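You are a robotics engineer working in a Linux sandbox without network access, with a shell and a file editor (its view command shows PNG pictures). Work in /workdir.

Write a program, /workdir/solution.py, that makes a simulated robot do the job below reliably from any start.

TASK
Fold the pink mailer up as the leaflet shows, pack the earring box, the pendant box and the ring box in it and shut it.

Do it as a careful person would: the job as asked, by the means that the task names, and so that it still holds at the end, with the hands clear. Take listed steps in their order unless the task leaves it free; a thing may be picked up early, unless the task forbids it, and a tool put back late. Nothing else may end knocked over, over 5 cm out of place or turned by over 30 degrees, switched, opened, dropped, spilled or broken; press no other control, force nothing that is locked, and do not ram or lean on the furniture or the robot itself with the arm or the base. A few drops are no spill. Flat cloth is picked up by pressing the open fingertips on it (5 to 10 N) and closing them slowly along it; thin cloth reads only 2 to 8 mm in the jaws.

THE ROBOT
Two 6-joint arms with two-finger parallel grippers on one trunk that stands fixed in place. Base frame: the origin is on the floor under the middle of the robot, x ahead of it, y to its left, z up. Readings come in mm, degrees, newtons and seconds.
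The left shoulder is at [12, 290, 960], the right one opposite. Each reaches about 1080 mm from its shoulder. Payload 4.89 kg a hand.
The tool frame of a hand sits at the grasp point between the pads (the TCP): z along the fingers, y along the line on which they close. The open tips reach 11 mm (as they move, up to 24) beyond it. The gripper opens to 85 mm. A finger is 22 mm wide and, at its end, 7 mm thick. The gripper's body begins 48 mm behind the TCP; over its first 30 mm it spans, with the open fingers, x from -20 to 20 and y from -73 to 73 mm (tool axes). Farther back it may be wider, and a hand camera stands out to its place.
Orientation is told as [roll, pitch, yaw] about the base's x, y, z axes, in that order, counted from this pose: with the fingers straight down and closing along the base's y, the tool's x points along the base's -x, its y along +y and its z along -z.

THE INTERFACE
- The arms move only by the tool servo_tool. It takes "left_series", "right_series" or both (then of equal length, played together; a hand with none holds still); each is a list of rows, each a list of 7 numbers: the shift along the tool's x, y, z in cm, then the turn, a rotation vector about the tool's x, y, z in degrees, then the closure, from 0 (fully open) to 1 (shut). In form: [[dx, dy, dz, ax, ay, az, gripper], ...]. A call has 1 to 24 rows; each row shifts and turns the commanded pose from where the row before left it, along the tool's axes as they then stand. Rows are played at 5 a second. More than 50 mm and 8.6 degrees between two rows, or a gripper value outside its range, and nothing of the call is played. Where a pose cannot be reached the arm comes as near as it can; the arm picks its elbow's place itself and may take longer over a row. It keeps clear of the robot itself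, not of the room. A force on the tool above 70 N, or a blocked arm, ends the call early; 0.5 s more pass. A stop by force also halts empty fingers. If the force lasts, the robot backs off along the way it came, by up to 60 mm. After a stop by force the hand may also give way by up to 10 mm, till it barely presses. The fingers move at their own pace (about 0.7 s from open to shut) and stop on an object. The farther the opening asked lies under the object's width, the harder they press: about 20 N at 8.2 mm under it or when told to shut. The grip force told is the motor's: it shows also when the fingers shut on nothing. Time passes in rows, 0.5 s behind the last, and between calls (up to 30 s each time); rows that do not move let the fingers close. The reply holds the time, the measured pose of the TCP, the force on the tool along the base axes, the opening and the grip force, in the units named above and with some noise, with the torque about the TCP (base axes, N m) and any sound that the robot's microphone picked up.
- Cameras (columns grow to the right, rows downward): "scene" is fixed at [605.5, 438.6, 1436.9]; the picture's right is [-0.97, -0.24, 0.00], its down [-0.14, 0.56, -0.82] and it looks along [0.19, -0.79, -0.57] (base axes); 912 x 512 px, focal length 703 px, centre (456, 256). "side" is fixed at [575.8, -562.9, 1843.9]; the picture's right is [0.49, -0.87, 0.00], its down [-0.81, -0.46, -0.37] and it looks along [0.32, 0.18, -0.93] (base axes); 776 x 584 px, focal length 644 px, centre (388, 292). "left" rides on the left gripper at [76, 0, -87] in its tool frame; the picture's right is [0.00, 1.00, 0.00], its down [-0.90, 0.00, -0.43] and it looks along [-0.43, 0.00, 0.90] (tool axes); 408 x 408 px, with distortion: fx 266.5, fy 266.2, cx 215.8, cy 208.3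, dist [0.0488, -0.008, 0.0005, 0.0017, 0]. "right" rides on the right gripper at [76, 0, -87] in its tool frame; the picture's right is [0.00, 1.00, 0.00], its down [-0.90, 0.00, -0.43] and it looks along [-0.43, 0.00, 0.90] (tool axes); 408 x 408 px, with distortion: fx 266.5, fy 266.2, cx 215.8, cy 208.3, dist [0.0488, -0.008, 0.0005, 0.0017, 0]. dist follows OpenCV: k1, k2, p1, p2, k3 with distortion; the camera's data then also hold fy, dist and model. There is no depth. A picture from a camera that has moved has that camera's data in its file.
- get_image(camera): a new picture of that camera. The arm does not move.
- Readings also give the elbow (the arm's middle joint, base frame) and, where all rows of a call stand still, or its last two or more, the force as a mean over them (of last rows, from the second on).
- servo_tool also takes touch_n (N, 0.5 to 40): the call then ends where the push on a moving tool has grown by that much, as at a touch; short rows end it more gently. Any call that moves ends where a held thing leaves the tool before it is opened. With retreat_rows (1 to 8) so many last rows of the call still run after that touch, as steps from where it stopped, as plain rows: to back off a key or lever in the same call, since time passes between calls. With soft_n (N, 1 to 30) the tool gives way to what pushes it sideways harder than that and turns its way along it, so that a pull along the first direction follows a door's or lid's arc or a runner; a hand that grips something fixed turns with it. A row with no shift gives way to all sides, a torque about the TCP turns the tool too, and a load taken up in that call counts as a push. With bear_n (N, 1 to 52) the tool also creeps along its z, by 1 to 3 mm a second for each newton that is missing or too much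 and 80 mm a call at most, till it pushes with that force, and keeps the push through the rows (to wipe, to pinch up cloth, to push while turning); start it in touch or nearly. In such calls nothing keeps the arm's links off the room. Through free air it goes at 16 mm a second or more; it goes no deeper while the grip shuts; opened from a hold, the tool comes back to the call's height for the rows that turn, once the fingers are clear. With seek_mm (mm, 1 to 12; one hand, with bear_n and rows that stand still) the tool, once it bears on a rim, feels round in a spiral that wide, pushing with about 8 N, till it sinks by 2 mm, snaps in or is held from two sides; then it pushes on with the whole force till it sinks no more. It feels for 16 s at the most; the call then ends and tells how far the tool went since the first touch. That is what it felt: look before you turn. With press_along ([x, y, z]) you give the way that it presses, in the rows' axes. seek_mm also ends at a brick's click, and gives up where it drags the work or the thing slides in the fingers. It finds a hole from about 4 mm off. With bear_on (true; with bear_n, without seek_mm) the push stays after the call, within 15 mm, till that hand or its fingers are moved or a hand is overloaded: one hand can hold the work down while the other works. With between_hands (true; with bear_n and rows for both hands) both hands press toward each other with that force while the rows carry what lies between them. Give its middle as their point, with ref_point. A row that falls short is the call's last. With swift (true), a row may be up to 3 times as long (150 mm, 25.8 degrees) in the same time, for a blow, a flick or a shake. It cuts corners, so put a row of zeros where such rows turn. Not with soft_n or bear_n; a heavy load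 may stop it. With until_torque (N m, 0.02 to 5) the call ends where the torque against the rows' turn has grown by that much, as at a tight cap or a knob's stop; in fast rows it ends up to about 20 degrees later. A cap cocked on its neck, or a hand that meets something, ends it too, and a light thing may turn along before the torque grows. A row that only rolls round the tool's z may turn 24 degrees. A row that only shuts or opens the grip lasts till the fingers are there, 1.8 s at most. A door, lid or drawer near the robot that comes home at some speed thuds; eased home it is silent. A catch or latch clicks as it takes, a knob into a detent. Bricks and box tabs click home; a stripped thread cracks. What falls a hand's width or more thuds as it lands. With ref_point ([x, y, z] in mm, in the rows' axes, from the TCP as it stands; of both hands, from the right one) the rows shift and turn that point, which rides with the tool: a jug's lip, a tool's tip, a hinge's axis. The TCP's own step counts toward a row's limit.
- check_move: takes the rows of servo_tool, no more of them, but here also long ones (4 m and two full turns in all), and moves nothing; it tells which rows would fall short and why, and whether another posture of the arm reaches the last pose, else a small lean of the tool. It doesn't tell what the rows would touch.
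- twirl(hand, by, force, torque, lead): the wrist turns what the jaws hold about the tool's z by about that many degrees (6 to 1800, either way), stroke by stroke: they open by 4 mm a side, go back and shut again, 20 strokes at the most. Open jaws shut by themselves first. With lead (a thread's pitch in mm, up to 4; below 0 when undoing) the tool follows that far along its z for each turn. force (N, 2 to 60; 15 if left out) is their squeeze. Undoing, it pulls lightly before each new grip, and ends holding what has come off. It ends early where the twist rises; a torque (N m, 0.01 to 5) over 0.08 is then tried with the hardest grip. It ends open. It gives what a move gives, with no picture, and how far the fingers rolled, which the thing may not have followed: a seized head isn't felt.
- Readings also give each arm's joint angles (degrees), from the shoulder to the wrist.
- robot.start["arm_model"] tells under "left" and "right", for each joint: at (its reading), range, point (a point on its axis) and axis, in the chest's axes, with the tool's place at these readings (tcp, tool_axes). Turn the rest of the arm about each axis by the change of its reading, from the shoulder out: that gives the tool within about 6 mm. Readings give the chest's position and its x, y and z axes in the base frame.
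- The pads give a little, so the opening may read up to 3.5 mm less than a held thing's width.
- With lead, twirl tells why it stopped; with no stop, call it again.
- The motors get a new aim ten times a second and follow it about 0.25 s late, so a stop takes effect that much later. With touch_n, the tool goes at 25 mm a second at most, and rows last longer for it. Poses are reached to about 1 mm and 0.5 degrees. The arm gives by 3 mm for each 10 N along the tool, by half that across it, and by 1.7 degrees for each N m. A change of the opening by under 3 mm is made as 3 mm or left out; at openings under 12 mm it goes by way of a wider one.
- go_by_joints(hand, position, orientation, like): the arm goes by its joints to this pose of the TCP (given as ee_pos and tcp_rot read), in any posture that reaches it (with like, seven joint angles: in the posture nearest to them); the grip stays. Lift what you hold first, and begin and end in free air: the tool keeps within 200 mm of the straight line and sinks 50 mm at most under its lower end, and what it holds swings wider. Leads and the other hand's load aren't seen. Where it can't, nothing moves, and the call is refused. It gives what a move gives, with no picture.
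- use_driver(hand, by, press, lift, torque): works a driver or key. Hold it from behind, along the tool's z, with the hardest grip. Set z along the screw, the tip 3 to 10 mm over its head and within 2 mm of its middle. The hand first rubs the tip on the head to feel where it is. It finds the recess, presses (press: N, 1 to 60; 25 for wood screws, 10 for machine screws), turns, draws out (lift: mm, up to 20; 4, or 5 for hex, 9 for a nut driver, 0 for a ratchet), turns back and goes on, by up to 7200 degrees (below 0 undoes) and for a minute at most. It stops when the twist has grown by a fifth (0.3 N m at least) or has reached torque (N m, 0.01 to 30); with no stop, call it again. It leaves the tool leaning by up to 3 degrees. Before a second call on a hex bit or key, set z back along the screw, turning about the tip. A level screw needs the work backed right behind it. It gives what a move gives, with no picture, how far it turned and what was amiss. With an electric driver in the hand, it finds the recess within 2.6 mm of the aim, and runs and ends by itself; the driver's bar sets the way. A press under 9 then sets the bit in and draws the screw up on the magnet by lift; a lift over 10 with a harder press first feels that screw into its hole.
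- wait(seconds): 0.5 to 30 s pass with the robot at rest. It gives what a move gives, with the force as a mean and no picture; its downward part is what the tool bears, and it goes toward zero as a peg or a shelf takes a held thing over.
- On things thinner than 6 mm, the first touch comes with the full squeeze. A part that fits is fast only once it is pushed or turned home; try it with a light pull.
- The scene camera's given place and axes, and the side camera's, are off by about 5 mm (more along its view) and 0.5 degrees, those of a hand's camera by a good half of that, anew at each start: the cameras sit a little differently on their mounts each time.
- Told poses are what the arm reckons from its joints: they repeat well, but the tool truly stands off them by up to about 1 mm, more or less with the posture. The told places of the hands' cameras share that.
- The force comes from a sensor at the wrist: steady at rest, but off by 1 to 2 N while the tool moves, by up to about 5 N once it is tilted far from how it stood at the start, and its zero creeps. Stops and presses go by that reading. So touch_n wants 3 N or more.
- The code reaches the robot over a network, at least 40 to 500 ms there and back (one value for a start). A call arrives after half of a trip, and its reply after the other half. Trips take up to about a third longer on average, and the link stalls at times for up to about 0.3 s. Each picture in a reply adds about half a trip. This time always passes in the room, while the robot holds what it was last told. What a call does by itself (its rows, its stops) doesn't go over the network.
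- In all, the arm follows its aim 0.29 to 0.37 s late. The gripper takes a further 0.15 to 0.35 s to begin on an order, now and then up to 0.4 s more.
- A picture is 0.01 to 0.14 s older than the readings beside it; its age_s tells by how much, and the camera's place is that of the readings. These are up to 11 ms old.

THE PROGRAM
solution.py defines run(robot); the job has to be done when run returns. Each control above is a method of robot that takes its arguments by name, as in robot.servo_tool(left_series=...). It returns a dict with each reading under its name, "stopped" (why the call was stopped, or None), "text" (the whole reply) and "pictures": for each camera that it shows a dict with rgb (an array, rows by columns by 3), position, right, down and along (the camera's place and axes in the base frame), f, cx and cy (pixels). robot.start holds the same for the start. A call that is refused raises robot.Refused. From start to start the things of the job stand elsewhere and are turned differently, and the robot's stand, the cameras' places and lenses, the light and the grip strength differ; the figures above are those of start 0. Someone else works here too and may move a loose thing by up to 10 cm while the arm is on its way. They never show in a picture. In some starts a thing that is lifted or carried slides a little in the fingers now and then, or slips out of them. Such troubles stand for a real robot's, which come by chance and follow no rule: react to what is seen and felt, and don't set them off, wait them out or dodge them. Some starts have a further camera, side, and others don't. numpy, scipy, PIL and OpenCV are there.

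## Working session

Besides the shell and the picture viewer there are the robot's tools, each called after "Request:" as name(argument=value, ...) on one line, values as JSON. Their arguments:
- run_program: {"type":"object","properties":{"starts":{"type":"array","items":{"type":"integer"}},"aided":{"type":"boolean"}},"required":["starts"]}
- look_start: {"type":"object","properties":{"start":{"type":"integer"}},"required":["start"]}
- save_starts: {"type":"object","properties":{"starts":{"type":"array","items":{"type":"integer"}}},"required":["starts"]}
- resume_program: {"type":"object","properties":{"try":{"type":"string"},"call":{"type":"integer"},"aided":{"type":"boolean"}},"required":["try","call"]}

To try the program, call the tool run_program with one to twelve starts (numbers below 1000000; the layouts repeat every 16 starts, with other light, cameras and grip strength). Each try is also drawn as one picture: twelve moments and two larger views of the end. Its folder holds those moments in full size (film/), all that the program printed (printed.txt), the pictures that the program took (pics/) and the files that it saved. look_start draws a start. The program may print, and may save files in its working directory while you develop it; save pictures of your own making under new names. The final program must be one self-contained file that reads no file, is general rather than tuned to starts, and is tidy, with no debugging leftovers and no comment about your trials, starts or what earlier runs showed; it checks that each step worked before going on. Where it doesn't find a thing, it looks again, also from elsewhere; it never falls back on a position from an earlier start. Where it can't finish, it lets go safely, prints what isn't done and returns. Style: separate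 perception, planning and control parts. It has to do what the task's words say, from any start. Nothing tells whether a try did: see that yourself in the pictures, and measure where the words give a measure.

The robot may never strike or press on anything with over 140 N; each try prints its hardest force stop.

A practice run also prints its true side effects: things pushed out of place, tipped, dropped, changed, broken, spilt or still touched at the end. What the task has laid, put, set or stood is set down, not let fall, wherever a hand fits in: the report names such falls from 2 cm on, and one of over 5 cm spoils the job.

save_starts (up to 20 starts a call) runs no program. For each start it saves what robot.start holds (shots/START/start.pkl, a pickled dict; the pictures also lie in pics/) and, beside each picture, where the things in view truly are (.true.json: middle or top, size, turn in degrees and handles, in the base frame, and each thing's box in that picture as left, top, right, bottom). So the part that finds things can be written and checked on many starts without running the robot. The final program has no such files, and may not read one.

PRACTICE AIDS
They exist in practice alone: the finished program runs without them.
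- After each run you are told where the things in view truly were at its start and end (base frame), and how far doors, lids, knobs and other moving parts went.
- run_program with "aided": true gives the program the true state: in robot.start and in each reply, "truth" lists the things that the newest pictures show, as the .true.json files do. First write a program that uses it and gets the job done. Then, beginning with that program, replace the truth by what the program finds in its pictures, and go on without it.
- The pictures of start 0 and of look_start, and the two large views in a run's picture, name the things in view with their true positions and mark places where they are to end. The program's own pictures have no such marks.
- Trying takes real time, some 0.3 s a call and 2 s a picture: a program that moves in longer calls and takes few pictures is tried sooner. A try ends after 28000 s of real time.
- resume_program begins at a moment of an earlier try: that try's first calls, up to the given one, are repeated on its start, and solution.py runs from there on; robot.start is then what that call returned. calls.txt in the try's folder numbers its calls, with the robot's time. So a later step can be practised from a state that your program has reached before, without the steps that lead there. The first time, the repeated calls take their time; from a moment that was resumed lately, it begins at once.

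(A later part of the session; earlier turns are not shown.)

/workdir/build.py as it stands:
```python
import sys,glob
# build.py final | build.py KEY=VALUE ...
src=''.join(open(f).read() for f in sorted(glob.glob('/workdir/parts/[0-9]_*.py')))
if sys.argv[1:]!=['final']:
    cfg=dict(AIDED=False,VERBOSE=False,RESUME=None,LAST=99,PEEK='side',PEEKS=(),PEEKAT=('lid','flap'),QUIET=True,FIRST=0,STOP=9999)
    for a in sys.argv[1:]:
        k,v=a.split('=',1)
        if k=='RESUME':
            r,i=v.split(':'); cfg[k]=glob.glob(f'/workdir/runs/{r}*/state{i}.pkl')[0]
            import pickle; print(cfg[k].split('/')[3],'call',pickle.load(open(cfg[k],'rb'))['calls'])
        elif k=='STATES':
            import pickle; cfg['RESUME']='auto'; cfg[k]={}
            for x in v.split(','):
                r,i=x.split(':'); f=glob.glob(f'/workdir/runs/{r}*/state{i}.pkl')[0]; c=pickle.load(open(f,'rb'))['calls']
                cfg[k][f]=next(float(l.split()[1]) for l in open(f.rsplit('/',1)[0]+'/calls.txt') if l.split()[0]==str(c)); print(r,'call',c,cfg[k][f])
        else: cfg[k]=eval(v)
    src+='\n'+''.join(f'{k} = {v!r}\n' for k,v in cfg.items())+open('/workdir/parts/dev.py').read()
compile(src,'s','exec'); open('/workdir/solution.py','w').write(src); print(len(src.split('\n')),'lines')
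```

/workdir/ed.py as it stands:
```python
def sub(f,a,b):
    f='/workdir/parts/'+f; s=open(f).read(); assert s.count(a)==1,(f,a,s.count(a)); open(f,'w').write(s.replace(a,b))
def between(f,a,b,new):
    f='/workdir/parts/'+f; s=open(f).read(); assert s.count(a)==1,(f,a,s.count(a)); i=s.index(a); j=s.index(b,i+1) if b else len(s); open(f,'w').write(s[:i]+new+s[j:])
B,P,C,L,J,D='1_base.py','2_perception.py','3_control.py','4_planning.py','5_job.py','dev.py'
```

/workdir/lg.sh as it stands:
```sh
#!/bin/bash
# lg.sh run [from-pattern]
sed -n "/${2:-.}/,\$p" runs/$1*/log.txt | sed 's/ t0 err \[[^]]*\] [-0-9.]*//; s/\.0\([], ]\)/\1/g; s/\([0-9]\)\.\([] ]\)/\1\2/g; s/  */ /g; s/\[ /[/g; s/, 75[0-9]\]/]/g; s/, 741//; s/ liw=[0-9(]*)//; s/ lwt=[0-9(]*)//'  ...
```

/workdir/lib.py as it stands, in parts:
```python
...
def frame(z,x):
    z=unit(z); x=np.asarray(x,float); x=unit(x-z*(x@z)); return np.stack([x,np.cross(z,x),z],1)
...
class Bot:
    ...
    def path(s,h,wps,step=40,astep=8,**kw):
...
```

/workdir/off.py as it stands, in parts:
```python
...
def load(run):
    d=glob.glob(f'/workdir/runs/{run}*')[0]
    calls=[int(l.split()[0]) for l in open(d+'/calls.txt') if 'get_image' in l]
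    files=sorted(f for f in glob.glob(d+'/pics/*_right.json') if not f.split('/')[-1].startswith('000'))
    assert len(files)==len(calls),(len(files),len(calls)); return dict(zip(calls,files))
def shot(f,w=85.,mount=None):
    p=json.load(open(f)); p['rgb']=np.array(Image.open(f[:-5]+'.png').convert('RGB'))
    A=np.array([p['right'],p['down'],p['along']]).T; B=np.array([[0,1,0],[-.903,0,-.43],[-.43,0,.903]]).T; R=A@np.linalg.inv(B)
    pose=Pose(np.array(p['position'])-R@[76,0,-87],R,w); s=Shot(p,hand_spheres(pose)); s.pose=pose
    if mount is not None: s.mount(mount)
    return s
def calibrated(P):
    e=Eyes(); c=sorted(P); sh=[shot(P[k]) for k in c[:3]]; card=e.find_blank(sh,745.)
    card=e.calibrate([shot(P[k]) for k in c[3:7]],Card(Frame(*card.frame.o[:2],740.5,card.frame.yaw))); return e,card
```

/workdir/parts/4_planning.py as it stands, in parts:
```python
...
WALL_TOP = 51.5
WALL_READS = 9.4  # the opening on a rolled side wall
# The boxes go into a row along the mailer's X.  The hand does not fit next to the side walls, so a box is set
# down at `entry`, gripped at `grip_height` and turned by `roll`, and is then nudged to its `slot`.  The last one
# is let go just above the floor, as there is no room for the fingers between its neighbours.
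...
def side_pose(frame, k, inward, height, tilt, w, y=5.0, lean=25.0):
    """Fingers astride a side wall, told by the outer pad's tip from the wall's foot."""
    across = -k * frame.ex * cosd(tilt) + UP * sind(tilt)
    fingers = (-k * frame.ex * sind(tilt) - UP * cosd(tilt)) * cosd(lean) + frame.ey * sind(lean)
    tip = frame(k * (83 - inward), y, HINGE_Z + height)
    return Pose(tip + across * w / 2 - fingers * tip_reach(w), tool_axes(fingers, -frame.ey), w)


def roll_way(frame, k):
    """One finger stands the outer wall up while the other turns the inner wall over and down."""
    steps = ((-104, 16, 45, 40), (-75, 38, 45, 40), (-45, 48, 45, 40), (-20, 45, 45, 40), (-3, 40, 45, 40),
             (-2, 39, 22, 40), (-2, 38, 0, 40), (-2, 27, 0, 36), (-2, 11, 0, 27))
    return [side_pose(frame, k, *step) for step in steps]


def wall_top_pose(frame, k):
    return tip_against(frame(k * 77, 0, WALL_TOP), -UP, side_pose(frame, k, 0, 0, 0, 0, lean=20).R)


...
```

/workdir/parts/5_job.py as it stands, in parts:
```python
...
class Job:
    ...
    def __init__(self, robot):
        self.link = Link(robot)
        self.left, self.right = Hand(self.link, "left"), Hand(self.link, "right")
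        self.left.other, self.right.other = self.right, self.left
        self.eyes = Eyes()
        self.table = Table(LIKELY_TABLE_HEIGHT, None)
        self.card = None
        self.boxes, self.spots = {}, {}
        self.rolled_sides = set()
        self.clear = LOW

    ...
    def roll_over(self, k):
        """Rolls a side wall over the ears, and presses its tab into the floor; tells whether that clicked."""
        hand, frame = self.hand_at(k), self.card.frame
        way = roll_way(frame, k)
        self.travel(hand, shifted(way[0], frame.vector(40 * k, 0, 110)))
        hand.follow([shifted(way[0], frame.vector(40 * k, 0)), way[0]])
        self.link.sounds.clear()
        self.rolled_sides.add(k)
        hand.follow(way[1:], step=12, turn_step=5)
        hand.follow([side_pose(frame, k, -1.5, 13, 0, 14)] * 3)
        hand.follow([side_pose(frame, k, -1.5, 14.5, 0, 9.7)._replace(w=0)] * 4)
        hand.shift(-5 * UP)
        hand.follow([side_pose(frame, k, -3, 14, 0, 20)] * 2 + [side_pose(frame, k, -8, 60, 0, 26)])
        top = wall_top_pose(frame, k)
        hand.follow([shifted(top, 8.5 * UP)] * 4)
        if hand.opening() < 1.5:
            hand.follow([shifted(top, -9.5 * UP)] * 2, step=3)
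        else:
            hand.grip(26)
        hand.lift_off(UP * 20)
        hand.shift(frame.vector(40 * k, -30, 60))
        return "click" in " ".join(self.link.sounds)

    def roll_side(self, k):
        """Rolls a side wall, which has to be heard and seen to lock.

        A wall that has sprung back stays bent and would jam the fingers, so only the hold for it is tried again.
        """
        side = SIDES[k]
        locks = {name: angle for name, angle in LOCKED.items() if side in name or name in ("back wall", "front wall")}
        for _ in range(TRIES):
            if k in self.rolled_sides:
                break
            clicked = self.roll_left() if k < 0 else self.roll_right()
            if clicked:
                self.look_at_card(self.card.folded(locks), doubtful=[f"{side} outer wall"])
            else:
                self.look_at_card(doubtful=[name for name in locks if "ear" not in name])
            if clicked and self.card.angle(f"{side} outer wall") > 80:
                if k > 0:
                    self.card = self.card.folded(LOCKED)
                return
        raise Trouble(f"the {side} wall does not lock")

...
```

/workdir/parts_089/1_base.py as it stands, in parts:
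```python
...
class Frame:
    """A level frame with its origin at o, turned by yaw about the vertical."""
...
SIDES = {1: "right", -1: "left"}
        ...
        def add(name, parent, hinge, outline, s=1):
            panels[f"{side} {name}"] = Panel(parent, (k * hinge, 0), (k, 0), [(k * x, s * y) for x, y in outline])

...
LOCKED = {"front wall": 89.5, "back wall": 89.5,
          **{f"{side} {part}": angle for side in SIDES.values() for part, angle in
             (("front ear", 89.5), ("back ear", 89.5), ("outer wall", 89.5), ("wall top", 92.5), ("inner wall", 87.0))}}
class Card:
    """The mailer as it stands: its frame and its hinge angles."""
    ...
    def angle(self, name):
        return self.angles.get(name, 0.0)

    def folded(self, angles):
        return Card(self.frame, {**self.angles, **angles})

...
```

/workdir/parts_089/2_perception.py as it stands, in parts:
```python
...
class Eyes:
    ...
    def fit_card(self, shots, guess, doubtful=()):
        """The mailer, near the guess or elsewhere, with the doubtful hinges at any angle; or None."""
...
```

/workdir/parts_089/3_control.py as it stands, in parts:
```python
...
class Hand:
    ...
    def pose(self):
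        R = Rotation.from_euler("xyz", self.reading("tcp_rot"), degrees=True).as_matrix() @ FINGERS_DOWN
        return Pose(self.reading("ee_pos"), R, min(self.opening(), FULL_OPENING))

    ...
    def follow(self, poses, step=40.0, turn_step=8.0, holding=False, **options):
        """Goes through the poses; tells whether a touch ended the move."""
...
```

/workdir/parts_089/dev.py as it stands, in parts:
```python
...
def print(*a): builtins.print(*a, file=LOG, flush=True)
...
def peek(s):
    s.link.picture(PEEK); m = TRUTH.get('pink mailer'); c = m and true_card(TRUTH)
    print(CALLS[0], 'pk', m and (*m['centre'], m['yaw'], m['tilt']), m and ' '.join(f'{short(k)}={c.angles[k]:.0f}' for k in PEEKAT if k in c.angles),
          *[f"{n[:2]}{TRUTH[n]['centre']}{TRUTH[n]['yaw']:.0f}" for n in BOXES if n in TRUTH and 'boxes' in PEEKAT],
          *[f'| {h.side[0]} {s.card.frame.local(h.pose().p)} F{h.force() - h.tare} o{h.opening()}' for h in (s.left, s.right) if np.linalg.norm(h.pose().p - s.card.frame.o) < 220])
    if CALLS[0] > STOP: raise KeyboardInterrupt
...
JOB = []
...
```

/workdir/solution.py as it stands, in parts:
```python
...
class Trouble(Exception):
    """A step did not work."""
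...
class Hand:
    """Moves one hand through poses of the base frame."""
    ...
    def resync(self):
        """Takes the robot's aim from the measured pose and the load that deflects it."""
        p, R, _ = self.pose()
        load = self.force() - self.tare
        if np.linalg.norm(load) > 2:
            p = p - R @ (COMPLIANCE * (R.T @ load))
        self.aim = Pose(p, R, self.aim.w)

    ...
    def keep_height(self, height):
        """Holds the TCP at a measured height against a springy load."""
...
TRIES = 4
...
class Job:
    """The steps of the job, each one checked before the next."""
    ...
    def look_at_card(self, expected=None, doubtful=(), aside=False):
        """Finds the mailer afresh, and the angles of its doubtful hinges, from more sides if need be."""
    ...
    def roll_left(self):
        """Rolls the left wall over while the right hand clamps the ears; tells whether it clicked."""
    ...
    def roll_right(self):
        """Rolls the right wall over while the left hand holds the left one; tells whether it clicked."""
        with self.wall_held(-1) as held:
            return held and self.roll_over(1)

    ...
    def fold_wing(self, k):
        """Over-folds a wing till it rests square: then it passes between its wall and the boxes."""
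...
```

View /workdir/pics/m127.png

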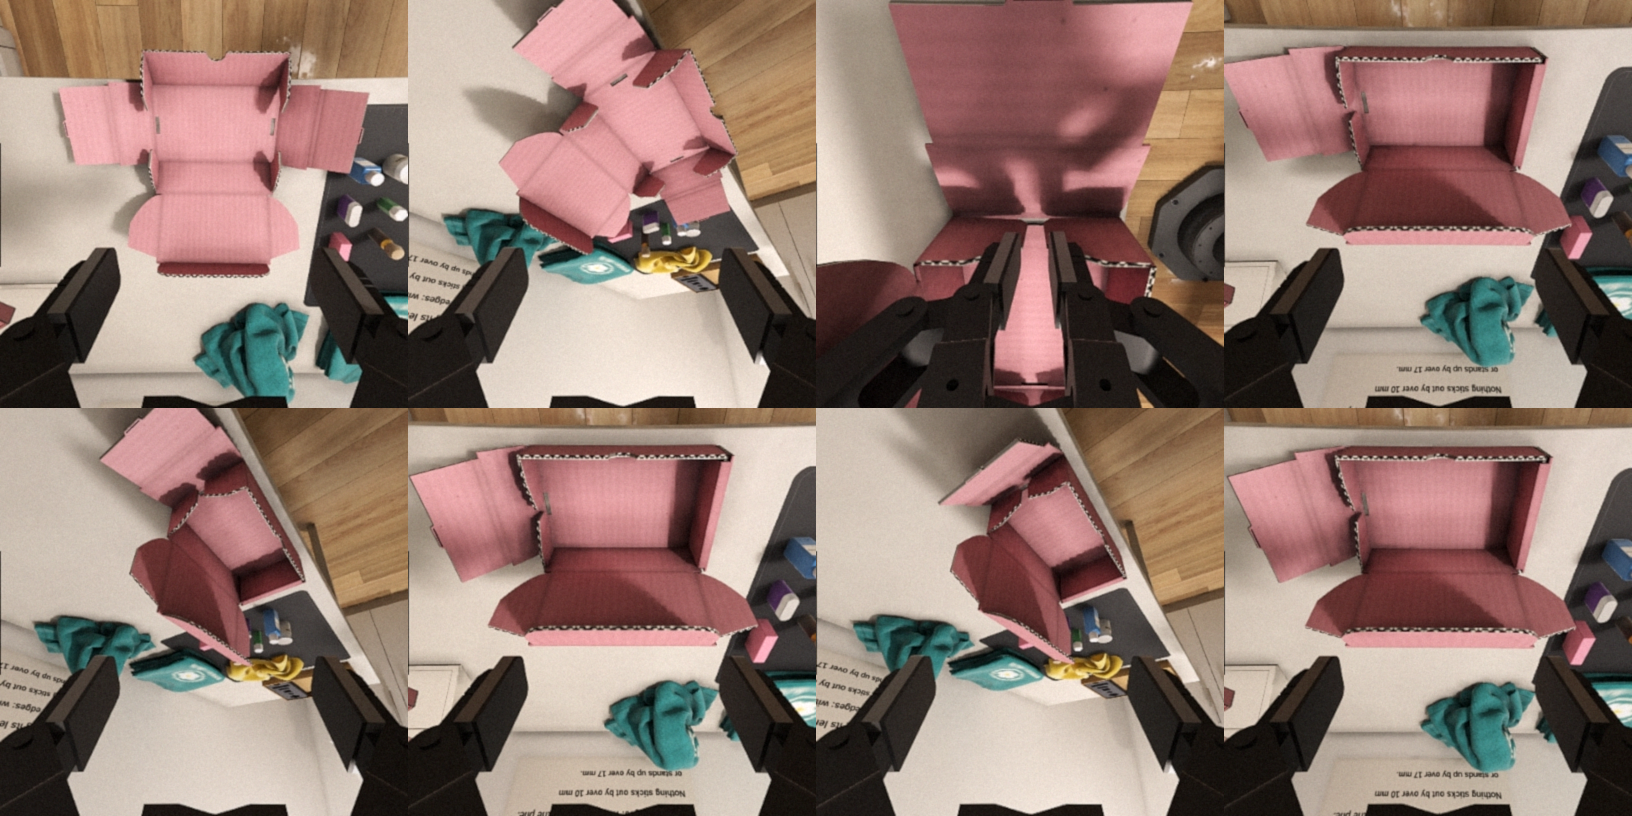

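```bash
cd /workdir; cat off.py; cat > mkstate8.py <<'E'
# mkstate8.py run pic1 pic2 call : state before the right roll of a final-build run
from off import *
run=sys.argv[1]; d=glob.glob(f'/workdir/runs/{run}*')[0]; P=load(run); e,c=calibrated(P)
ks=[int(k) for k in sys.argv[2:4]]
A={'flap':66,'right outer wall':35,**{f'right {b} ear':88 for b in('front','back')},**{n:a for n,a in LOCKED.items() if 'right' not in n}}
card=e.fit_card([shot(P[j],mount=e.mount) for j in ks],Card(Frame(657,-338,740.5,-90),A),('left outer wall','right outer wall'))
st=pickle.load(open('runs/080_start47/state7.pkl','rb'))
st.update(i=8,calls=int(sys.argv[4]),table=(740.5,596.),card=(card.frame.o,card.frame.yaw,card.angles),eyes=e.__dict__,aims=[]); st['start']={k:v for k,v in st['start'].items() if k in('arm_model','chest axes','chest position')}
pickle.dump(st,open(d+'/state8.pkl','wb')); print(run,st['calls'],card.frame.o,card.frame.yaw,card.angles)
E
python3 mkstate8.py 099_start127 287 290 245
```

```text
from pt import *
from PIL import Image
def load(run):
    d=glob.glob(f'/workdir/runs/{run}*')[0]
    calls=[int(l.split()[0]) for l in open(d+'/calls.txt') if 'get_image' in l]
    files=sorted(f for f in glob.glob(d+'/pics/*_right.json') if not f.split('/')[-1].startswith('000'))
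    assert len(files)==len(calls),(len(files),len(calls)); return dict(zip(calls,files))
def shot(f,w=85.,mount=None):
    p=json.load(open(f)); p['rgb']=np.array(Image.open(f[:-5]+'.png').convert('RGB'))
    A=np.array([p['right'],p['down'],p['along']]).T; B=np.array([[0,1,0],[-.903,0,-.43],[-.43,0,.903]]).T; R=A@np.linalg.inv(B)
    pose=Pose(np.array(p['position'])-R@[76,0,-87],R,w); s=Shot(p,hand_spheres(pose)); s.pose=pose
    if mount is not None: s.mount(mount)
    return s
def calibrated(P):
    e=Eyes(); c=sorted(P); sh=[shot(P[k]) for k in c[:3]]; card=e.find_blank(sh,745.)
    card=e.calibrate([shot(P[k]) for k in c[3:7]],Card(Frame(*card.frame.o[:2],740.5,card.frame.yaw))); return e,cardTraceback (most recent call last):
  File "/workdir/mkstate8.py", line 6, in <module>
    card=e.fit_card([shot(P[j],mount=e.mount) for j in ks],Card(Frame(657,-338,740.5,-90),A),('left outer wall','right outer wall'))
                          ~^^^
KeyError: 287
```

```bash
cd /workdir; python3 mkstate8.py 099_start127 243 245 245; python3 - <<'E'
import re
s=open('/workdir/parts/dev.py').read()
if 'EXTRA' not in s:
    s+='''
if os.path.exists('/workdir/extra.py') and globals().get('EXTRA'): exec(open('/workdir/extra.py').read())
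'''
    open('/workdir/parts/dev.py','w').write(s)
E
cat > extra.py <<'E'
# roll in pieces with peeks
_f0 = Hand.follow
def f1(s, poses, *a, **k):
    if k.get('turn_step') == 5 and k.get('step') == 12:
        JOB[0].peek()
        for p in poses:
            r = _f0(s, [p], *a, **k); JOB[0].peek()
        raise KeyboardInterrupt
    return _f0(s, poses, *a, **k)
Hand.follow = f1
E
python3 build.py RESUME=099_start127:8 EXTRA=True LAST=8 "PEEKAT=('right outer wall','right wall top','right inner wall')"; cat extra.py >> solution.py; sed -i 's/^if os.path.exists(.\/workdir\/extra.py.*$//' solution.py parts/dev.py
```

```text
099_start127 245 [ 657.03 -338.    740.5 ] -90.0336106050779 {'flap': 66, 'right outer wall': np.float64(26.58191383573816), 'right front ear': 88, 'right back ear': 88, 'front wall': 89.5, 'back wall': 89.5, 'left front ear': 89.5, 'left back ear': 89.5, 'left outer wall': np.float64(89.08862562219149), 'left wall top': 92.5, 'left inner wall': 87.0}
099_start127 call 245
1994 lines
```

Request:
resume_program(try="099_start127", call=245, aided=true)

```text
start 127: the program ran to its end; ended at 644 s after 25 calls; force stops 0; side effects: mailer right side is still touched; mailer right roll is still touched; mailer right inner is still touched; mailer left side is still touched; mailer left inner is still touched; picture: runs/100_start127/film.png
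truly, at the start (base frame, mm): pink mailer middle [822.0, -468.0, 741.0], turned -78.0 degrees; earring box middle [765.0, -229.0, 750.0], turned 81.0 degrees; pink mailer inside top [826.0, -468.0, 743.0], turned -78.0 degrees; pendant box middle [652.0, -259.0, 749.0], turned 36.0 degrees; ring box middle [845.0, -223.0, 752.0], turned -31.0 degrees; polish jar middle [705.0, -85.0, 760.0], turned -90.0 degrees; wax stick middle [763.0, -85.0, 763.0], turned -90.0 degrees; cleaner bottle middle [705.0, -142.0, 773.0], turned -90.0 degrees; yellow cloth middle [831.0, 78.0, 756.0], its own corners [[731.0, 109.0, 752.0], [751.0, 40.0, 752.0], [916.0, 64.0, 741.0], [904.0, 160.0, 741.0]], 29% lying open; dusting brush middle [815.0, -85.0, 772.0], turned -90.0 degrees; ear back tin middle [767.0, -142.0, 760.0], turned -90.0 degrees; buffing block middle [843.0, -142.0, 758.0], turned -90.0 degrees; pink mailer right front ear middle [774.0, -582.0, 741.0], turned to -0.0 degrees (shut 90.0, open 0.0); pink mailer front wall middle [751.0, -484.0, 741.0], turned to 0.0 degrees (shut 90.0, open 0.0); pink mailer left front ear middle [731.0, -385.0, 741.0], turned to -0.0 degrees (shut 90.0, open 0.0); pink mailer right outer wall middle [845.0, -573.0, 741.0], turned to -0.0 degrees (shut 90.0, open 0.0)
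truly, at the end (base frame, mm): pink mailer middle [656.0, -337.0, 742.0], turned -90.0 degrees; earring box middle [735.0, -744.0, 750.0], turned 90.0 degrees; pink mailer inside top [660.0, -337.0, 744.0], turned -90.0 degrees; pendant box middle [651.0, -745.0, 749.0], turned 90.0 degrees; ring box middle [820.0, -744.0, 752.0], turned 0.0 degrees; pink mailer right wall top middle [657.0, -428.0, 792.0], turned to 10.5 degrees (shut 90.0, open 0.0); pink mailer left wall top middle [656.0, -257.0, 790.0], turned to 94.2 degrees (shut 90.0, open 0.0); pink mailer right inner wall middle [657.0, -419.0, 817.0], turned to 19.6 degrees (shut 90.0, open 0.0); pink mailer left inner wall middle [656.0, -260.0, 767.0], turned to 86.4 degrees (shut 90.0, open 0.0); pink mailer left outer wall middle [656.0, -253.0, 767.0], turned to 89.5 degrees (shut 90.0, open 0.0); pink mailer right outer wall middle [657.0, -424.0, 765.0], turned to 81.0 degrees (shut 90.0, open 0.0); pink mailer right front ear middle [628.0, -417.0, 764.0], turned to 89.8 degrees (shut 90.0, open 0.0); pink mailer right back ear middle [686.0, -417.0, 765.0], turned to 89.6 degrees (shut 90.0, open 0.0); pink mailer right lid wing middle [712.0, -426.0, 837.0], turned to -1.4 degrees (shut 90.0, open 0.0); pink mailer left lid wing middle [711.0, -248.0, 839.0], turned to 0.2 degrees (shut 90.0, open 0.0); pink mailer front wall middle [607.0, -337.0, 766.0], turned to 88.8 degrees (shut 90.0, open 0.0)
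truly, parts that move: pink mailer right front ear turns from 90 (shut) to 0 (open) degrees: -0 at the start, -0 to 169.5 on the way, 89.8 at the end; pink mailer front wall turns from 90 (shut) to 0 (open) degrees: 0 at the start, 0 to 92.9 on the way, 88.8 at the end; pink mailer left front ear turns from 90 (shut) to 0 (open) degrees: -0 at the start, -0 to 170.8 on the way, 89.4 at the end; pink mailer right outer wall turns from 90 (shut) to 0 (open) degrees: -0 at the start, -0.1 to 90.5 on the way, 81 at the end; pink mailer right wall top turns from 90 (shut) to 0 (open) degrees: -0 at the start, -2.8 to 11.3 on the way, 10.5 at the end; pink mailer right inner wall turns from 90 (shut) to 0 (open) degrees: 0 at the start, -2.3 to 19.6 on the way, 19.6 at the end; pink mailer right back ear turns from 90 (shut) to 0 (open) degrees: 0 at the start, 0 to 169.5 on the way, 89.6 at the end; pink mailer back wall turns from 90 (shut) to 0 (open) degrees: -0 at the start, -0 to 92.9 on the way, 87 at the end
```

```bash
cd /workdir; ./lg.sh 100 . 260; ls runs/100_start127/pics | grep side.png
```

```text
== 8 rolling the right wall over call 245 
253 pk (655, -336, 742, -91, 0) row=22 rwt=1 riw=1 | l [-82.4 -18 47.6] F[-1.2 7.9 4.2] o9.6 | r [188.9 -4.1 46.5] F[2.5 -5.4 1.8] o42.8
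255 pk (656, -338, -90, 0) row=35 rwt=1 riw=1 | l [-80.2 -18.1 47.7] F[0.2 1.3 3.3] o9.6 | r [158.1 -4.5 67.3] F[-0.2 -0.6 0 ] o40.9
257 pk (656, -338, 742, -90, 0) row=47 rwt=1 riw=1 | l [-80.2 -18.1 47.7] F[0.4 1.2 3.3] o9.6 | r [128.2 -4.6 77.2] F[-0.4 -0.7 -0.5] o40.3
259 pk (656, -338, -90, 0) row=69 rwt=1 riw=1 | l [-80.2 -18.1 47.7] F[0.4 1.1 2.9] o9.6 | r [103.4 -4.1 74.5] F[0 -1.7 0.1] o40.3
261 pk (656, -338, -90, 0) row=89 rwt=-3 riw=-2 | l [-80.2 -18.1 47.7] F[0.6 0.9 3 ] o9.6 | r [87.9 -4.5 71.6] F[-0.4 -3.1 7.2] o41.5
 262 r [652.5 -414.7 807.2] F [-0.2 -2 0 ] o 40 row 5 held thing left the tool 
264 pk (657, -337, 742, -90, 0) row=88 rwt=-2 riw=-2 | l [-81.3 -17.9 47.7] F[0.1 1.7 0.2] o9.6 | r [74.5 -4.1 66.9] F[-0.3 -3.3 -0.4] o40.3
266 pk (657, -337, -90, 0) row=90 rwt=10 riw=9 | l [-81.1 -17.9 47.7] F[1.1 -0.3 0 ] o9.6 | r [65.5 -4.6 60.3] F[-0.5 -3.5 1.5] o40.0
268 pk (657, -337, 742, -90, 0) row=87 rwt=11 riw=14 | l [-81.2 -18.3 48.1] F[0.4 -0.5 0.1] o9.6 | r [67.9 -4.8 58.8] F[-2 -3.7 21.9] o36.9
 269 r [652.2 -413.7 798.6] F [-3.9 -10 54.2] o 29.4 
270 pk (656, -337, 742, -90, 0) row=81 rwt=10 riw=20 | l [-81.3 -19 48.6] F[-0.4 -1.1 0.3] o9.6 | r [75.7 -4.8 58.1] F[-4.1 -11 54 ] o29.4
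299_side.png
301_side.png
303_side.png
305_side.png
307_side.png
310_side.png
313_side.png
315_side.png
317_side.png
```

```bash
cd /workdir; for d in runs/0[7-9]*; do [ -f $d/log.txt ] || continue; a=$(sed -n '/== 5/,/== 9/p' $d/log.txt | grep -o 'row=[0-9]*([0-9]*)\|low=[0-9]*([0-9]*)' | tr '\n' ' '); b=$(sed -n '/== 2/,/== 5/p' $d/log.txt | grep -o 'row=[0-9]*([0-9]*)\|low=[0-9]*([0-9]*)' | tr '\n' ' '); [ -n "$b" ] && echo "$d $b | $a"; done | cut -c1-220
```

```text
runs/070_start11 row=41(45) low=42(44)  | row=89(88) 
runs/070_start6 row=43(43) low=42(40)  | row=89(90) 
runs/073_start12 row=42(43) low=42(43)  | low=37(42) low=37(42) low=37(42) row=89(88) 
runs/073_start14 row=42(44) low=41(41)  | low=37(41) low=37(41) low=37(41) row=89(88) 
runs/073_start19 row=42(45) low=42(44)  | row=89(88) 
runs/073_start23 row=42(46) low=42(43)  | row=89(88) 
runs/073_start9 row=42(42) low=42(42)  | row=89(87) 
runs/077_start32 row=42(41) low=42(43)  | row=89(89) 
runs/077_start33 row=42(44) low=44(44)  | row=89(89) 
runs/077_start34 row=42(45) low=42(42)  | low=37(42) low=37(42) low=37(42) row=89(88) 
runs/077_start36 row=42(44) low=42(42)  | row=89(88) 
runs/077_start37 row=42(44) low=42(41)  | row=36(42) row=89(88) 
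runs/077_start40 row=42(44) low=42(43)  | row=34(42) row=89(88) 
runs/077_start42 row=42(43) low=42(41)  | row=89(88) 
runs/077_start45 row=42(45) low=42(42)  | row=36(42) row=89(87) 
runs/077_start47 row=42(41) low=42(40)  | row=89(88) 
runs/080_start32 row=42(42) low=43(43)  | row=89(89) 
runs/080_start35 row=43(39) low=42(41)  | row=89(89) 
runs/080_start37 row=42(43) low=42(41)  | row=89(87) 
runs/080_start38 row=42(45) low=42(43)  | low=38(42) low=38(42) low=38(42) row=89(88) 
runs/080_start40 row=42(44) low=42(43)  | row=89(88) 
runs/080_start42 row=42(42) low=42(40)  | row=89(88) 
runs/080_start43 row=42(41) low=42(41)  | row=89(88) 
runs/080_start47 row=42(41) low=42(39)  | row=36(41) row=89(89) 
```

```bash
cd /workdir; cat > t_row.py <<'E'
from off import *
from multiprocessing import Pool
def f(d):
    run=d.split('/')[-1]
    try:
        P=load(run); e,c=calibrated(P); ks=sorted(P)
        A={'flap':66,'left outer wall':41,'right outer wall':35,'back wall':43,'front wall':49,**{f'{a} {b} ear':88 for a in('left','right') for b in('front','back')}}
        i=next(i for i,k in enumerate(ks) if k>190 and abs(shot(P[k]).pose.p[2]-797)<5); x=shot(P[ks[i]]).pose.p[0]
        card=e.fit_card([shot(P[j],mount=e.mount) for j in ks[i-2:i]],Card(Frame(x,-338,740.5,-91),A),('back wall','front wall','right outer wall','left outer wall'))
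        j=next(j for j in range(i,len(ks)) if shot(P[ks[j]]).pose.p[2]>900)
        A2={**card.angles,**{n:a for n,a in LOCKED.items() if 'right' not in n}}
        c2=e.fit_card([shot(P[k],mount=e.mount) for k in ks[j:j+2]],Card(card.frame,A2),('right outer wall',))
        return f"{run} before clamp R {card.angle('right outer wall'):.0f} L {card.angle('left outer wall'):.0f} looks {j-i} after R {c2.angle('right outer wall'):.0f}"
    except Exception as ex: return f'{run} {ex!r}'
for s in Pool(4).map(f,sorted(glob.glob('/workdir/runs/099_*')+glob.glob('/workdir/runs/090_*'))): print(s)
E
python3 t_row.py
```

```text
090_start112 before clamp R 35 L 38 looks 1 after R 35
090_start113 before clamp R 33 L 40 looks 1 after R 33
090_start114 before clamp R 27 L 38 looks 2 after R 27
090_start115 before clamp R 31 L 39 looks 1 after R 31
090_start116 before clamp R 35 L 40 looks 1 after R 34
090_start117 before clamp R 33 L 38 looks 1 after R 33
090_start118 before clamp R 37 L 37 looks 1 after R 36
090_start119 AttributeError("'NoneType' object has no attribute 'angle'")
099_start120 before clamp R 36 L 40 looks 1 after R 35
099_start121 before clamp R 33 L 37 looks 1 after R 33
099_start122 before clamp R 33 L 40 looks 1 after R 33
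099_start123 before clamp R 34 L 40 looks 1 after R 34
099_start124 before clamp R 36 L 38 looks 1 after R 36
099_start125 before clamp R 33 L 41 looks 1 after R 33
099_start126 before clamp R 34 L 39 looks 1 after R 33
099_start127 before clamp R 27 L 40 looks 1 after R 27
```

```bash
cd /workdir; for d in runs/09[1-8]*; do [ -f $d/log.txt ] && echo $d && grep 'card' $d/log.txt | grep 'liw' | cut -c1-200 | head -5; done
```

```text
runs/091_start119
runs/092_start119
240 card 0.91 [ 701. -337.] -91.0 t0 err [0.3 0.3] -0.2 bw=42(41) flap=65 fw=48(48) liw=71(66) rbe=80(88) rfe=80(88) row=27
266 card 0.87 [ 706. -329.] -93.0 t0 err [0.3 0.6] -0.5 bw=43(43) flap=60(66) fw=49(49) liw=73(66) rbe=75(88) rfe=71(88) row=27
295 card 0.02 [441. 252.] -178.0 t74 bw=62 fw=62 lbe=89 lfe=89 liw=113 low=89 lwt=46 rbe=71 rfe=71
297 card 0.01 [441. 251.] -178.0 t74 bw=62 fw=62 lbe=89 lfe=89 liw=113 low=89 lwt=46 rbe=71 rfe=71
299 card 0.09 [441. 251.] -178.0 t74 bw=62 fw=62 lbe=89 lfe=89 liw=113 low=89 lwt=46 rbe=71 rfe=71
runs/093_start119
runs/094_start119
runs/095_start114
runs/096_start119
runs/097_start103
runs/098_start119
245 card 0.90 [ 701. -337.] -92.0 t0 err [0.5 0.9] 0.1 bw=42(42) fw=48(47) liw=70(63)
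271 card 0.89 [ 703. -333.] -93.0 t0 err [0.3 0.5] -0.0 bw=44(43) fw=48(47) liw=74(67) rbe=82(88) rfe=80(88)
297 card 0.85 [ 709. -325.] -95.0 t0 err [1.  0.8] -0.1 bw=44(44) flap=61(66) fw=48(47) liw=73(72) rbe=77(88) rfe=73(88)
325 card 0.85 [ 708. -319.] -92.0 t0 err [0.6 0.6] -0.4 bw=44(43) flap=61(66) fw=48(47) liw=73(70) rbe=71(88) rfe=71(88)
343 card 0.87 [ 700. -325.] -93.0 t0 err [0.8 0.6] 0.2 bw=44(44) flap=61(66) fw=48(47) liw=73(68) rbe=71(88) rfe=72(88)
```

```bash
cd /workdir; python3 - <<'E'
from ed import *
sub(J,'''        self.rolled_sides = set()
''','')
sub(J,'''        self.rolled_sides.add(k)
        hand.follow(way[1:], step=12, turn_step=5)
''','''        self.card = self.card.folded({f"{SIDES[k]} inner wall": BENT_INNER_WALL})
        hand.follow(way[1:], step=12, turn_step=5)
''')
sub(J,'''        way = roll_way(frame, k)
''','''        way = roll_way(self.card, k)
''')
sub(J,'''            if k in self.rolled_sides:
                break
''','''            if self.card.angle(f"{side} inner wall") > BENT_INNER_WALL / 3:
                break
''')
sub(J,'''A wall that has sprung back stays bent and would jam the fingers, so only the hold for it is tried again.''',
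 '''A wall that has sprung back bent would jam the fingers, so only one that is still straight is tried again.''')
between(L,'def roll_way(frame, k):','def wall_top_pose','''def roll_way(card, k):
    """Both fingers go under the side wall, the narrower the lower it leans.  One then stands the outer wall up while
    the other turns the inner wall over and down."""
    under = np.interp(card.angle(f"{SIDES[k]} outer wall"), (26, 39), (14, 40))
    steps = ((-104, 16, 45, under), (-75, 38, 45, 40), (-45, 48, 45, 40), (-20, 45, 45, 40), (-3, 40, 45, 40),
             (-2, 39, 22, 40), (-2, 38, 0, 40), (-2, 27, 0, 36), (-2, 11, 0, 27))
    return [side_pose(card.frame, k, *step) for step in steps]


''')
sub(L,'''WALL_READS = 9.4  # the opening on a rolled side wall
''','''WALL_READS = 9.4  # the opening on a rolled side wall
BENT_INNER_WALL = 66.0  # where an inner wall rests that was rolled but has not locked
''')
E
python3 build.py RESUME=099_start127:8 LAST=8 VERBOSE=True
```

```text
099_start127 call 245
1995 lines
```

Request:
resume_program(try="099_start127", call=245, aided=true)

```text
start 127: the program ran to its end; ended at 666 s after 26 calls; force stops 0; side effects: none; picture: runs/101_start127/film.png
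truly, at the start (base frame, mm): pink mailer middle [822.0, -468.0, 741.0], turned -78.0 degrees; earring box middle [765.0, -229.0, 750.0], turned 81.0 degrees; pink mailer inside top [826.0, -468.0, 743.0], turned -78.0 degrees; pendant box middle [652.0, -259.0, 749.0], turned 36.0 degrees; ring box middle [845.0, -223.0, 752.0], turned -31.0 degrees; polish jar middle [705.0, -85.0, 760.0], turned -90.0 degrees; wax stick middle [763.0, -85.0, 763.0], turned -90.0 degrees; cleaner bottle middle [705.0, -142.0, 773.0], turned -90.0 degrees; yellow cloth middle [831.0, 78.0, 756.0], its own corners [[731.0, 109.0, 752.0], [751.0, 40.0, 752.0], [916.0, 64.0, 741.0], [904.0, 160.0, 741.0]], 29% lying open; dusting brush middle [815.0, -85.0, 772.0], turned -90.0 degrees; ear back tin middle [767.0, -142.0, 760.0], turned -90.0 degrees; buffing block middle [843.0, -142.0, 758.0], turned -90.0 degrees; pink mailer right front ear middle [774.0, -582.0, 741.0], turned to -0.0 degrees (shut 90.0, open 0.0); pink mailer front wall middle [751.0, -484.0, 741.0], turned to 0.0 degrees (shut 90.0, open 0.0); pink mailer left front ear middle [731.0, -385.0, 741.0], turned to -0.0 degrees (shut 90.0, open 0.0); pink mailer right outer wall middle [845.0, -573.0, 741.0], turned to -0.0 degrees (shut 90.0, open 0.0)
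truly, at the end (base frame, mm): pink mailer middle [657.0, -338.0, 742.0], turned -90.0 degrees; earring box middle [735.0, -744.0, 750.0], turned 90.0 degrees; pink mailer inside top [661.0, -338.0, 743.0], turned -90.0 degrees; pendant box middle [651.0, -745.0, 749.0], turned 90.0 degrees; ring box middle [820.0, -744.0, 752.0], turned 0.0 degrees; pink mailer tuck flap middle [691.0, -338.0, 893.0], turned to 65.9 degrees (shut 90.0, open 0.0); pink mailer right lid wing middle [708.0, -427.0, 838.0], turned to -1.4 degrees (shut 90.0, open 0.0); pink mailer right wall top middle [657.0, -418.0, 789.0], turned to 95.0 degrees (shut 90.0, open 0.0); pink mailer lid middle [708.0, -338.0, 837.0], turned to -1.2 degrees (shut 90.0, open 0.0); pink mailer right front ear middle [628.0, -418.0, 764.0], turned to 89.4 degrees (shut 90.0, open 0.0); pink mailer right outer wall middle [657.0, -422.0, 766.0], turned to 89.4 degrees (shut 90.0, open 0.0); pink mailer right inner wall middle [657.0, -415.0, 766.0], turned to 84.1 degrees (shut 90.0, open 0.0); pink mailer right back ear middle [685.0, -418.0, 764.0], turned to 89.4 degrees (shut 90.0, open 0.0); pink mailer front wall middle [607.0, -338.0, 765.0], turned to 89.2 degrees (shut 90.0, open 0.0); pink mailer back wall middle [706.0, -338.0, 766.0], turned to 89.2 degrees (shut 90.0, open 0.0); pink mailer left lid wing middle [708.0, -249.0, 838.0], turned to 0.2 degrees (shut 90.0, open 0.0)
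truly, parts that move: pink mailer right front ear turns from 90 (shut) to 0 (open) degrees: -0 at the start, -0 to 90 on the way, 89.4 at the end; pink mailer front wall turns from 90 (shut) to 0 (open) degrees: 0 at the start, 0 to 89.3 on the way, 89.2 at the end; pink mailer left front ear turns from 90 (shut) to 0 (open) degrees: -0 at the start, -0 to -0 on the way, -0 at the end; pink mailer right outer wall turns from 90 (shut) to 0 (open) degrees: -0 at the start, -0 to 90.5 on the way, 89.4 at the end; pink mailer tuck flap turns from 90 (shut) to 0 (open) degrees: 65.9 at the start, 65.9 to 65.9 on the way, 65.9 at the end; pink mailer right lid wing turns from 90 (shut) to 0 (open) degrees: -1.5 at the start, -1.5 to -1.4 on the way, -1.4 at the end; pink mailer right inner wall turns from 90 (shut) to 0 (open) degrees: 1.1 at the start, 1.1 to 108.8 on the way, 84.1 at the end; pink mailer lid turns from 90 (shut) to 0 (open) degrees: -1.5 at the start, -1.5 to -1.2 on the way, -1.2 at the end
```

```bash
cd /workdir; ./lg.sh 101 . 200
```

```text
== 8 rolling the right wall over call 245 
 246 r [612.3 -468.2 994.6] F [-0.6 0.1 -0.4] o 85.2 
 247 l [627.4 -257.7 827.4] F [0.4 -1.4 0.3] o 26 
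 248 l [639.4 -258.3 788.6] F [0.2 -0.9 -0.4] o 26 
 249 l [639.2 -258.4 788.4] F [0.2 -1.1 -0.2] o 9.6 
 250 l [639.3 -258.5 788.4] F [1 -0.9 2.6] o 9.6 
 251 r [651.4 -574 888 ] F [0.1 0.7 0.3] o 14.9 
 252 r [651.7 -534.7 778.5] F [0.1 0.5 -0.1] o 14.9 
 253 r [652.7 -404.7 790 ] F [0.4 -2.3 3.5] o 36.3 
 254 r [652.2 -409.5 774.3] F [-0.2 -2.8 2.6] o 27.3 
 255 r [652.4 -415.5 776.9] F [-0.3 -2.3 0.3] o 17.1 
 256 r [652 -418.2 777.3] F [0.3 -4.6 -0.8] o 9.3 
 257 r [652.2 -418 776 ] F [-2 -3.1 6 ] o 9.3 
 258 r [652.2 -416.3 822.8] F [0.1 -1.9 -0.4] o 26 
 259 r [658.9 -414.9 826.2] F [0 -1.5 -0.3] o 0 
 260 r [659.3 -414.5 815.9] F [-2.8 -0.8 16.2] o 0 click
 261 r [659.1 -414.5 828.1] F [0.1 -1.6 -0.5] o 0 
 262 r [628.9 -455.3 888.2] F [0.1 -1.3 -0.1] o 0 
 263 r [613.2 -469 995.7] F [0.1 0.3 0 ] o 85.2 
 264 l [639.3 -258.1 788.3] F [0.2 -0.2 -0.5] o 26.4 
 265 l [619.5 -258.3 846.3] F [0.1 -1 -0.3] o 26.4 
 266 l [599.8 -188.1 886.6] F [0.4 -0.6 -0.3] o 26.4 
 267 l [521.6 220.3 1001.6] F [-0.3 -1.3 0.7] o 0 
 268 r [653.5 -337 963.1] F [-0.3 -1.4 -0.2] o 85.2 
 270 r [613.1 -469.1 994.2] F [0.1 0.4 -0.6] o 85.2 
271 card 0.83 [657 -338] -90 row=89(88)
```

```bash
cd /workdir; cat > extra.py <<'E'
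_rw = roll_way; N = [0]
def roll_way(card, k):
    N[0] += 1
    return _rw(card.folded({'right outer wall': 45}) if N[0] == 1 else card, k)
E
python3 build.py RESUME=099_start127:8 LAST=8; cat extra.py >> solution.py
```

```text
099_start127 call 245
1995 lines
```

Request:
resume_program(try="099_start127", call=245, aided=true)

```text
start 127: the program ran to its end; ended at 721 s after 52 calls; force stops 0; side effects: none; picture: runs/102_start127/film.png
truly, at the start (base frame, mm): pink mailer middle [822.0, -468.0, 741.0], turned -78.0 degrees; earring box middle [765.0, -229.0, 750.0], turned 81.0 degrees; pink mailer inside top [826.0, -468.0, 743.0], turned -78.0 degrees; pendant box middle [652.0, -259.0, 749.0], turned 36.0 degrees; ring box middle [845.0, -223.0, 752.0], turned -31.0 degrees; polish jar middle [705.0, -85.0, 760.0], turned -90.0 degrees; wax stick middle [763.0, -85.0, 763.0], turned -90.0 degrees; cleaner bottle middle [705.0, -142.0, 773.0], turned -90.0 degrees; yellow cloth middle [831.0, 78.0, 756.0], its own corners [[731.0, 109.0, 752.0], [751.0, 40.0, 752.0], [916.0, 64.0, 741.0], [904.0, 160.0, 741.0]], 29% lying open; dusting brush middle [815.0, -85.0, 772.0], turned -90.0 degrees; ear back tin middle [767.0, -142.0, 760.0], turned -90.0 degrees; buffing block middle [843.0, -142.0, 758.0], turned -90.0 degrees; pink mailer right front ear middle [774.0, -582.0, 741.0], turned to -0.0 degrees (shut 90.0, open 0.0); pink mailer front wall middle [751.0, -484.0, 741.0], turned to 0.0 degrees (shut 90.0, open 0.0); pink mailer left front ear middle [731.0, -385.0, 741.0], turned to -0.0 degrees (shut 90.0, open 0.0); pink mailer right outer wall middle [845.0, -573.0, 741.0], turned to -0.0 degrees (shut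 90.0, open 0.0)
truly, at the end (base frame, mm): pink mailer middle [656.0, -338.0, 741.0], turned -90.0 degrees; earring box middle [735.0, -744.0, 750.0], turned 90.0 degrees; pink mailer inside top [660.0, -338.0, 743.0], turned -90.0 degrees; pendant box middle [651.0, -745.0, 749.0], turned 90.0 degrees; ring box middle [820.0, -744.0, 752.0], turned 0.0 degrees; pink mailer tuck flap middle [691.0, -338.0, 893.0], turned to 65.8 degrees (shut 90.0, open 0.0); pink mailer right lid wing middle [709.0, -427.0, 838.0], turned to -1.4 degrees (shut 90.0, open 0.0); pink mailer right wall top middle [657.0, -419.0, 789.0], turned to 94.8 degrees (shut 90.0, open 0.0); pink mailer lid middle [708.0, -338.0, 837.0], turned to -1.2 degrees (shut 90.0, open 0.0); pink mailer right front ear middle [629.0, -419.0, 764.0], turned to 89.4 degrees (shut 90.0, open 0.0); pink mailer right outer wall middle [657.0, -422.0, 766.0], turned to 89.4 degrees (shut 90.0, open 0.0); pink mailer right inner wall middle [657.0, -415.0, 766.0], turned to 84.4 degrees (shut 90.0, open 0.0); pink mailer right back ear middle [685.0, -418.0, 764.0], turned to 89.4 degrees (shut 90.0, open 0.0); pink mailer front wall middle [607.0, -339.0, 765.0], turned to 89.2 degrees (shut 90.0, open 0.0); pink mailer back wall middle [706.0, -338.0, 766.0], turned to 89.2 degrees (shut 90.0, open 0.0); pink mailer left lid wing middle [707.0, -249.0, 838.0], turned to 0.2 degrees (shut 90.0, open 0.0)
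truly, parts that move: pink mailer right front ear turns from 90 (shut) to 0 (open) degrees: -0 at the start, -0 to 92.7 on the way, 89.4 at the end; pink mailer front wall turns from 90 (shut) to 0 (open) degrees: 0 at the start, 0 to 89.3 on the way, 89.2 at the end; pink mailer left front ear turns from 90 (shut) to 0 (open) degrees: -0 at the start, -0 to 89.4 on the way, 89.4 at the end; pink mailer right outer wall turns from 90 (shut) to 0 (open) degrees: -0 at the start, -0 to 90.7 on the way, 89.4 at the end; pink mailer tuck flap turns from 90 (shut) to 0 (open) degrees: 65.9 at the start, 65.8 to 65.9 on the way, 65.8 at the end; pink mailer right lid wing turns from 90 (shut) to 0 (open) degrees: -1.5 at the start, -1.5 to -1.4 on the way, -1.4 at the end; pink mailer right inner wall turns from 90 (shut) to 0 (open) degrees: 1.1 at the start, -5 to 110.2 on the way, 84.4 at the end; pink mailer lid turns from 90 (shut) to 0 (open) degrees: -1.5 at the start, -1.5 to -1.2 on the way, -1.2 at the end
```

```bash
cd /workdir; ./lg.sh 102 . 200; cat > extra.py <<'E'
_ce = Job.clamp_ears; N = [0]
def ce(s):
    N[0] += 1
    if N[0] == 1:
        s.right.resync(); s.right.keep_height(s.right.pose().p[2]); return True
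    return _ce(s)
Job.clamp_ears = ce
E
python3 build.py RESUME=090_start119:7 LAST=7; cat extra.py >> solution.py; sed -n 215,232p runs/090_start119/calls.txt | tr '\n' ';'; tail -25 runs/098_start119/solution.py | head -5; grep -n "TEMP" runs/098_start119/solution.py
```

```text
== 8 rolling the right wall over call 245 
 254 r [652.5 -412.7 798.9] F [-3.2 -9.1 55.1] o 30.1 
 255 r [652.4 -418.6 800.4] F [-1.3 -7.8 53.6] o 15.5 
 256 r [652.1 -419.7 801.6] F [-0.9 -6.9 53 ] o 3.1 
 257 r [652.1 -419.6 801.6] F [-1.2 -6.5 63.4] o 3.1 
271 card 0.85 [656 -339] -90 bw=87(86) fw=89(155) riw=3(5) row=50(49) rwt=1(1)
 279 r [651.1 -409 783 ] F [0.2 -2.3 -0.2] o 27.9 row 24 held thing left the too 
 286 r [658.3 -416.6 816.2] F [-3.4 -0.2 17.4] o 0 click
297 card 0.83 [656 -338] -90 row=89(88)
090_start119 call 219
1995 lines
215 580.6 s servo_tool;216 582.6 s servo_tool;217 587.0 s servo_tool;218 587.6 s get_image;219 591.2 s servo_tool;220 591.7 s get_image;221 595.7 s servo_tool;222 597.6 s servo_tool;223 599.4 s servo_tool;224 628.0 s servo_tool;225 628.5 s get_image;226 631.1 s servo_tool;227 633.2 s servo_tool;228 635.3 s servo_tool;229 637.3 s servo_tool;230 639.3 s servo_tool;231 639.9 s get_image;232 642.5 s servo_tool;                    print(CALLS[0], 'TROUBLE', e, [f.name for f in traceback.extract_tb(e.__traceback__)][1:]); builtins.print(CALLS[0], 'TROUBLE', e); raise
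            if job.attempt(logged): builtins.print('GAVE UP'); break
    except KeyboardInterrupt:
        pass
    except Exception:
```

```bash
cd /workdir; python3 - <<'E'
from ed import *
between(J,'        side = SIDES[k]\n        locks =','    def fold_wing(self, k):','''        side = SIDES[k]
        ends = ("back wall", "front wall") if k < 0 else ()
        locks = {name: angle for name, angle in LOCKED.items() if side in name or name in ends}
        for _ in range(TRIES):
            if self.card.angle(f"{side} inner wall") > BENT_INNER_WALL / 3:
                break
            clicked = self.roll_left() if k < 0 else self.roll_right()
            if clicked:
                self.look_at_card(self.card.folded(locks), doubtful=[f"{side} outer wall"])
            else:
                self.look_at_card(doubtful=[name for name in locks if "ear" not in name])
            if clicked and self.card.angle(f"{side} outer wall") > 80:
                return
        raise Trouble(f"the {side} wall does not lock")

''')
E
grep -n "LOCKED" parts/*.py; python3 build.py RESUME=090_start119:7 LAST=7; cat extra.py >> solution.py
```

```text
parts/1_base.py:153:LOCKED = {"front wall": 89.5, "back wall": 89.5,
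parts/2_perception.py:384:        spreads = {name: 20 if name in doubtful else 0.5 if guess.angle(name) in (0, LOCKED.get(name)) else 3
parts/5_job.py:372:        locks = {name: angle for name, angle in LOCKED.items() if side in name or name in ends}
090_start119 call 219
1994 lines
```

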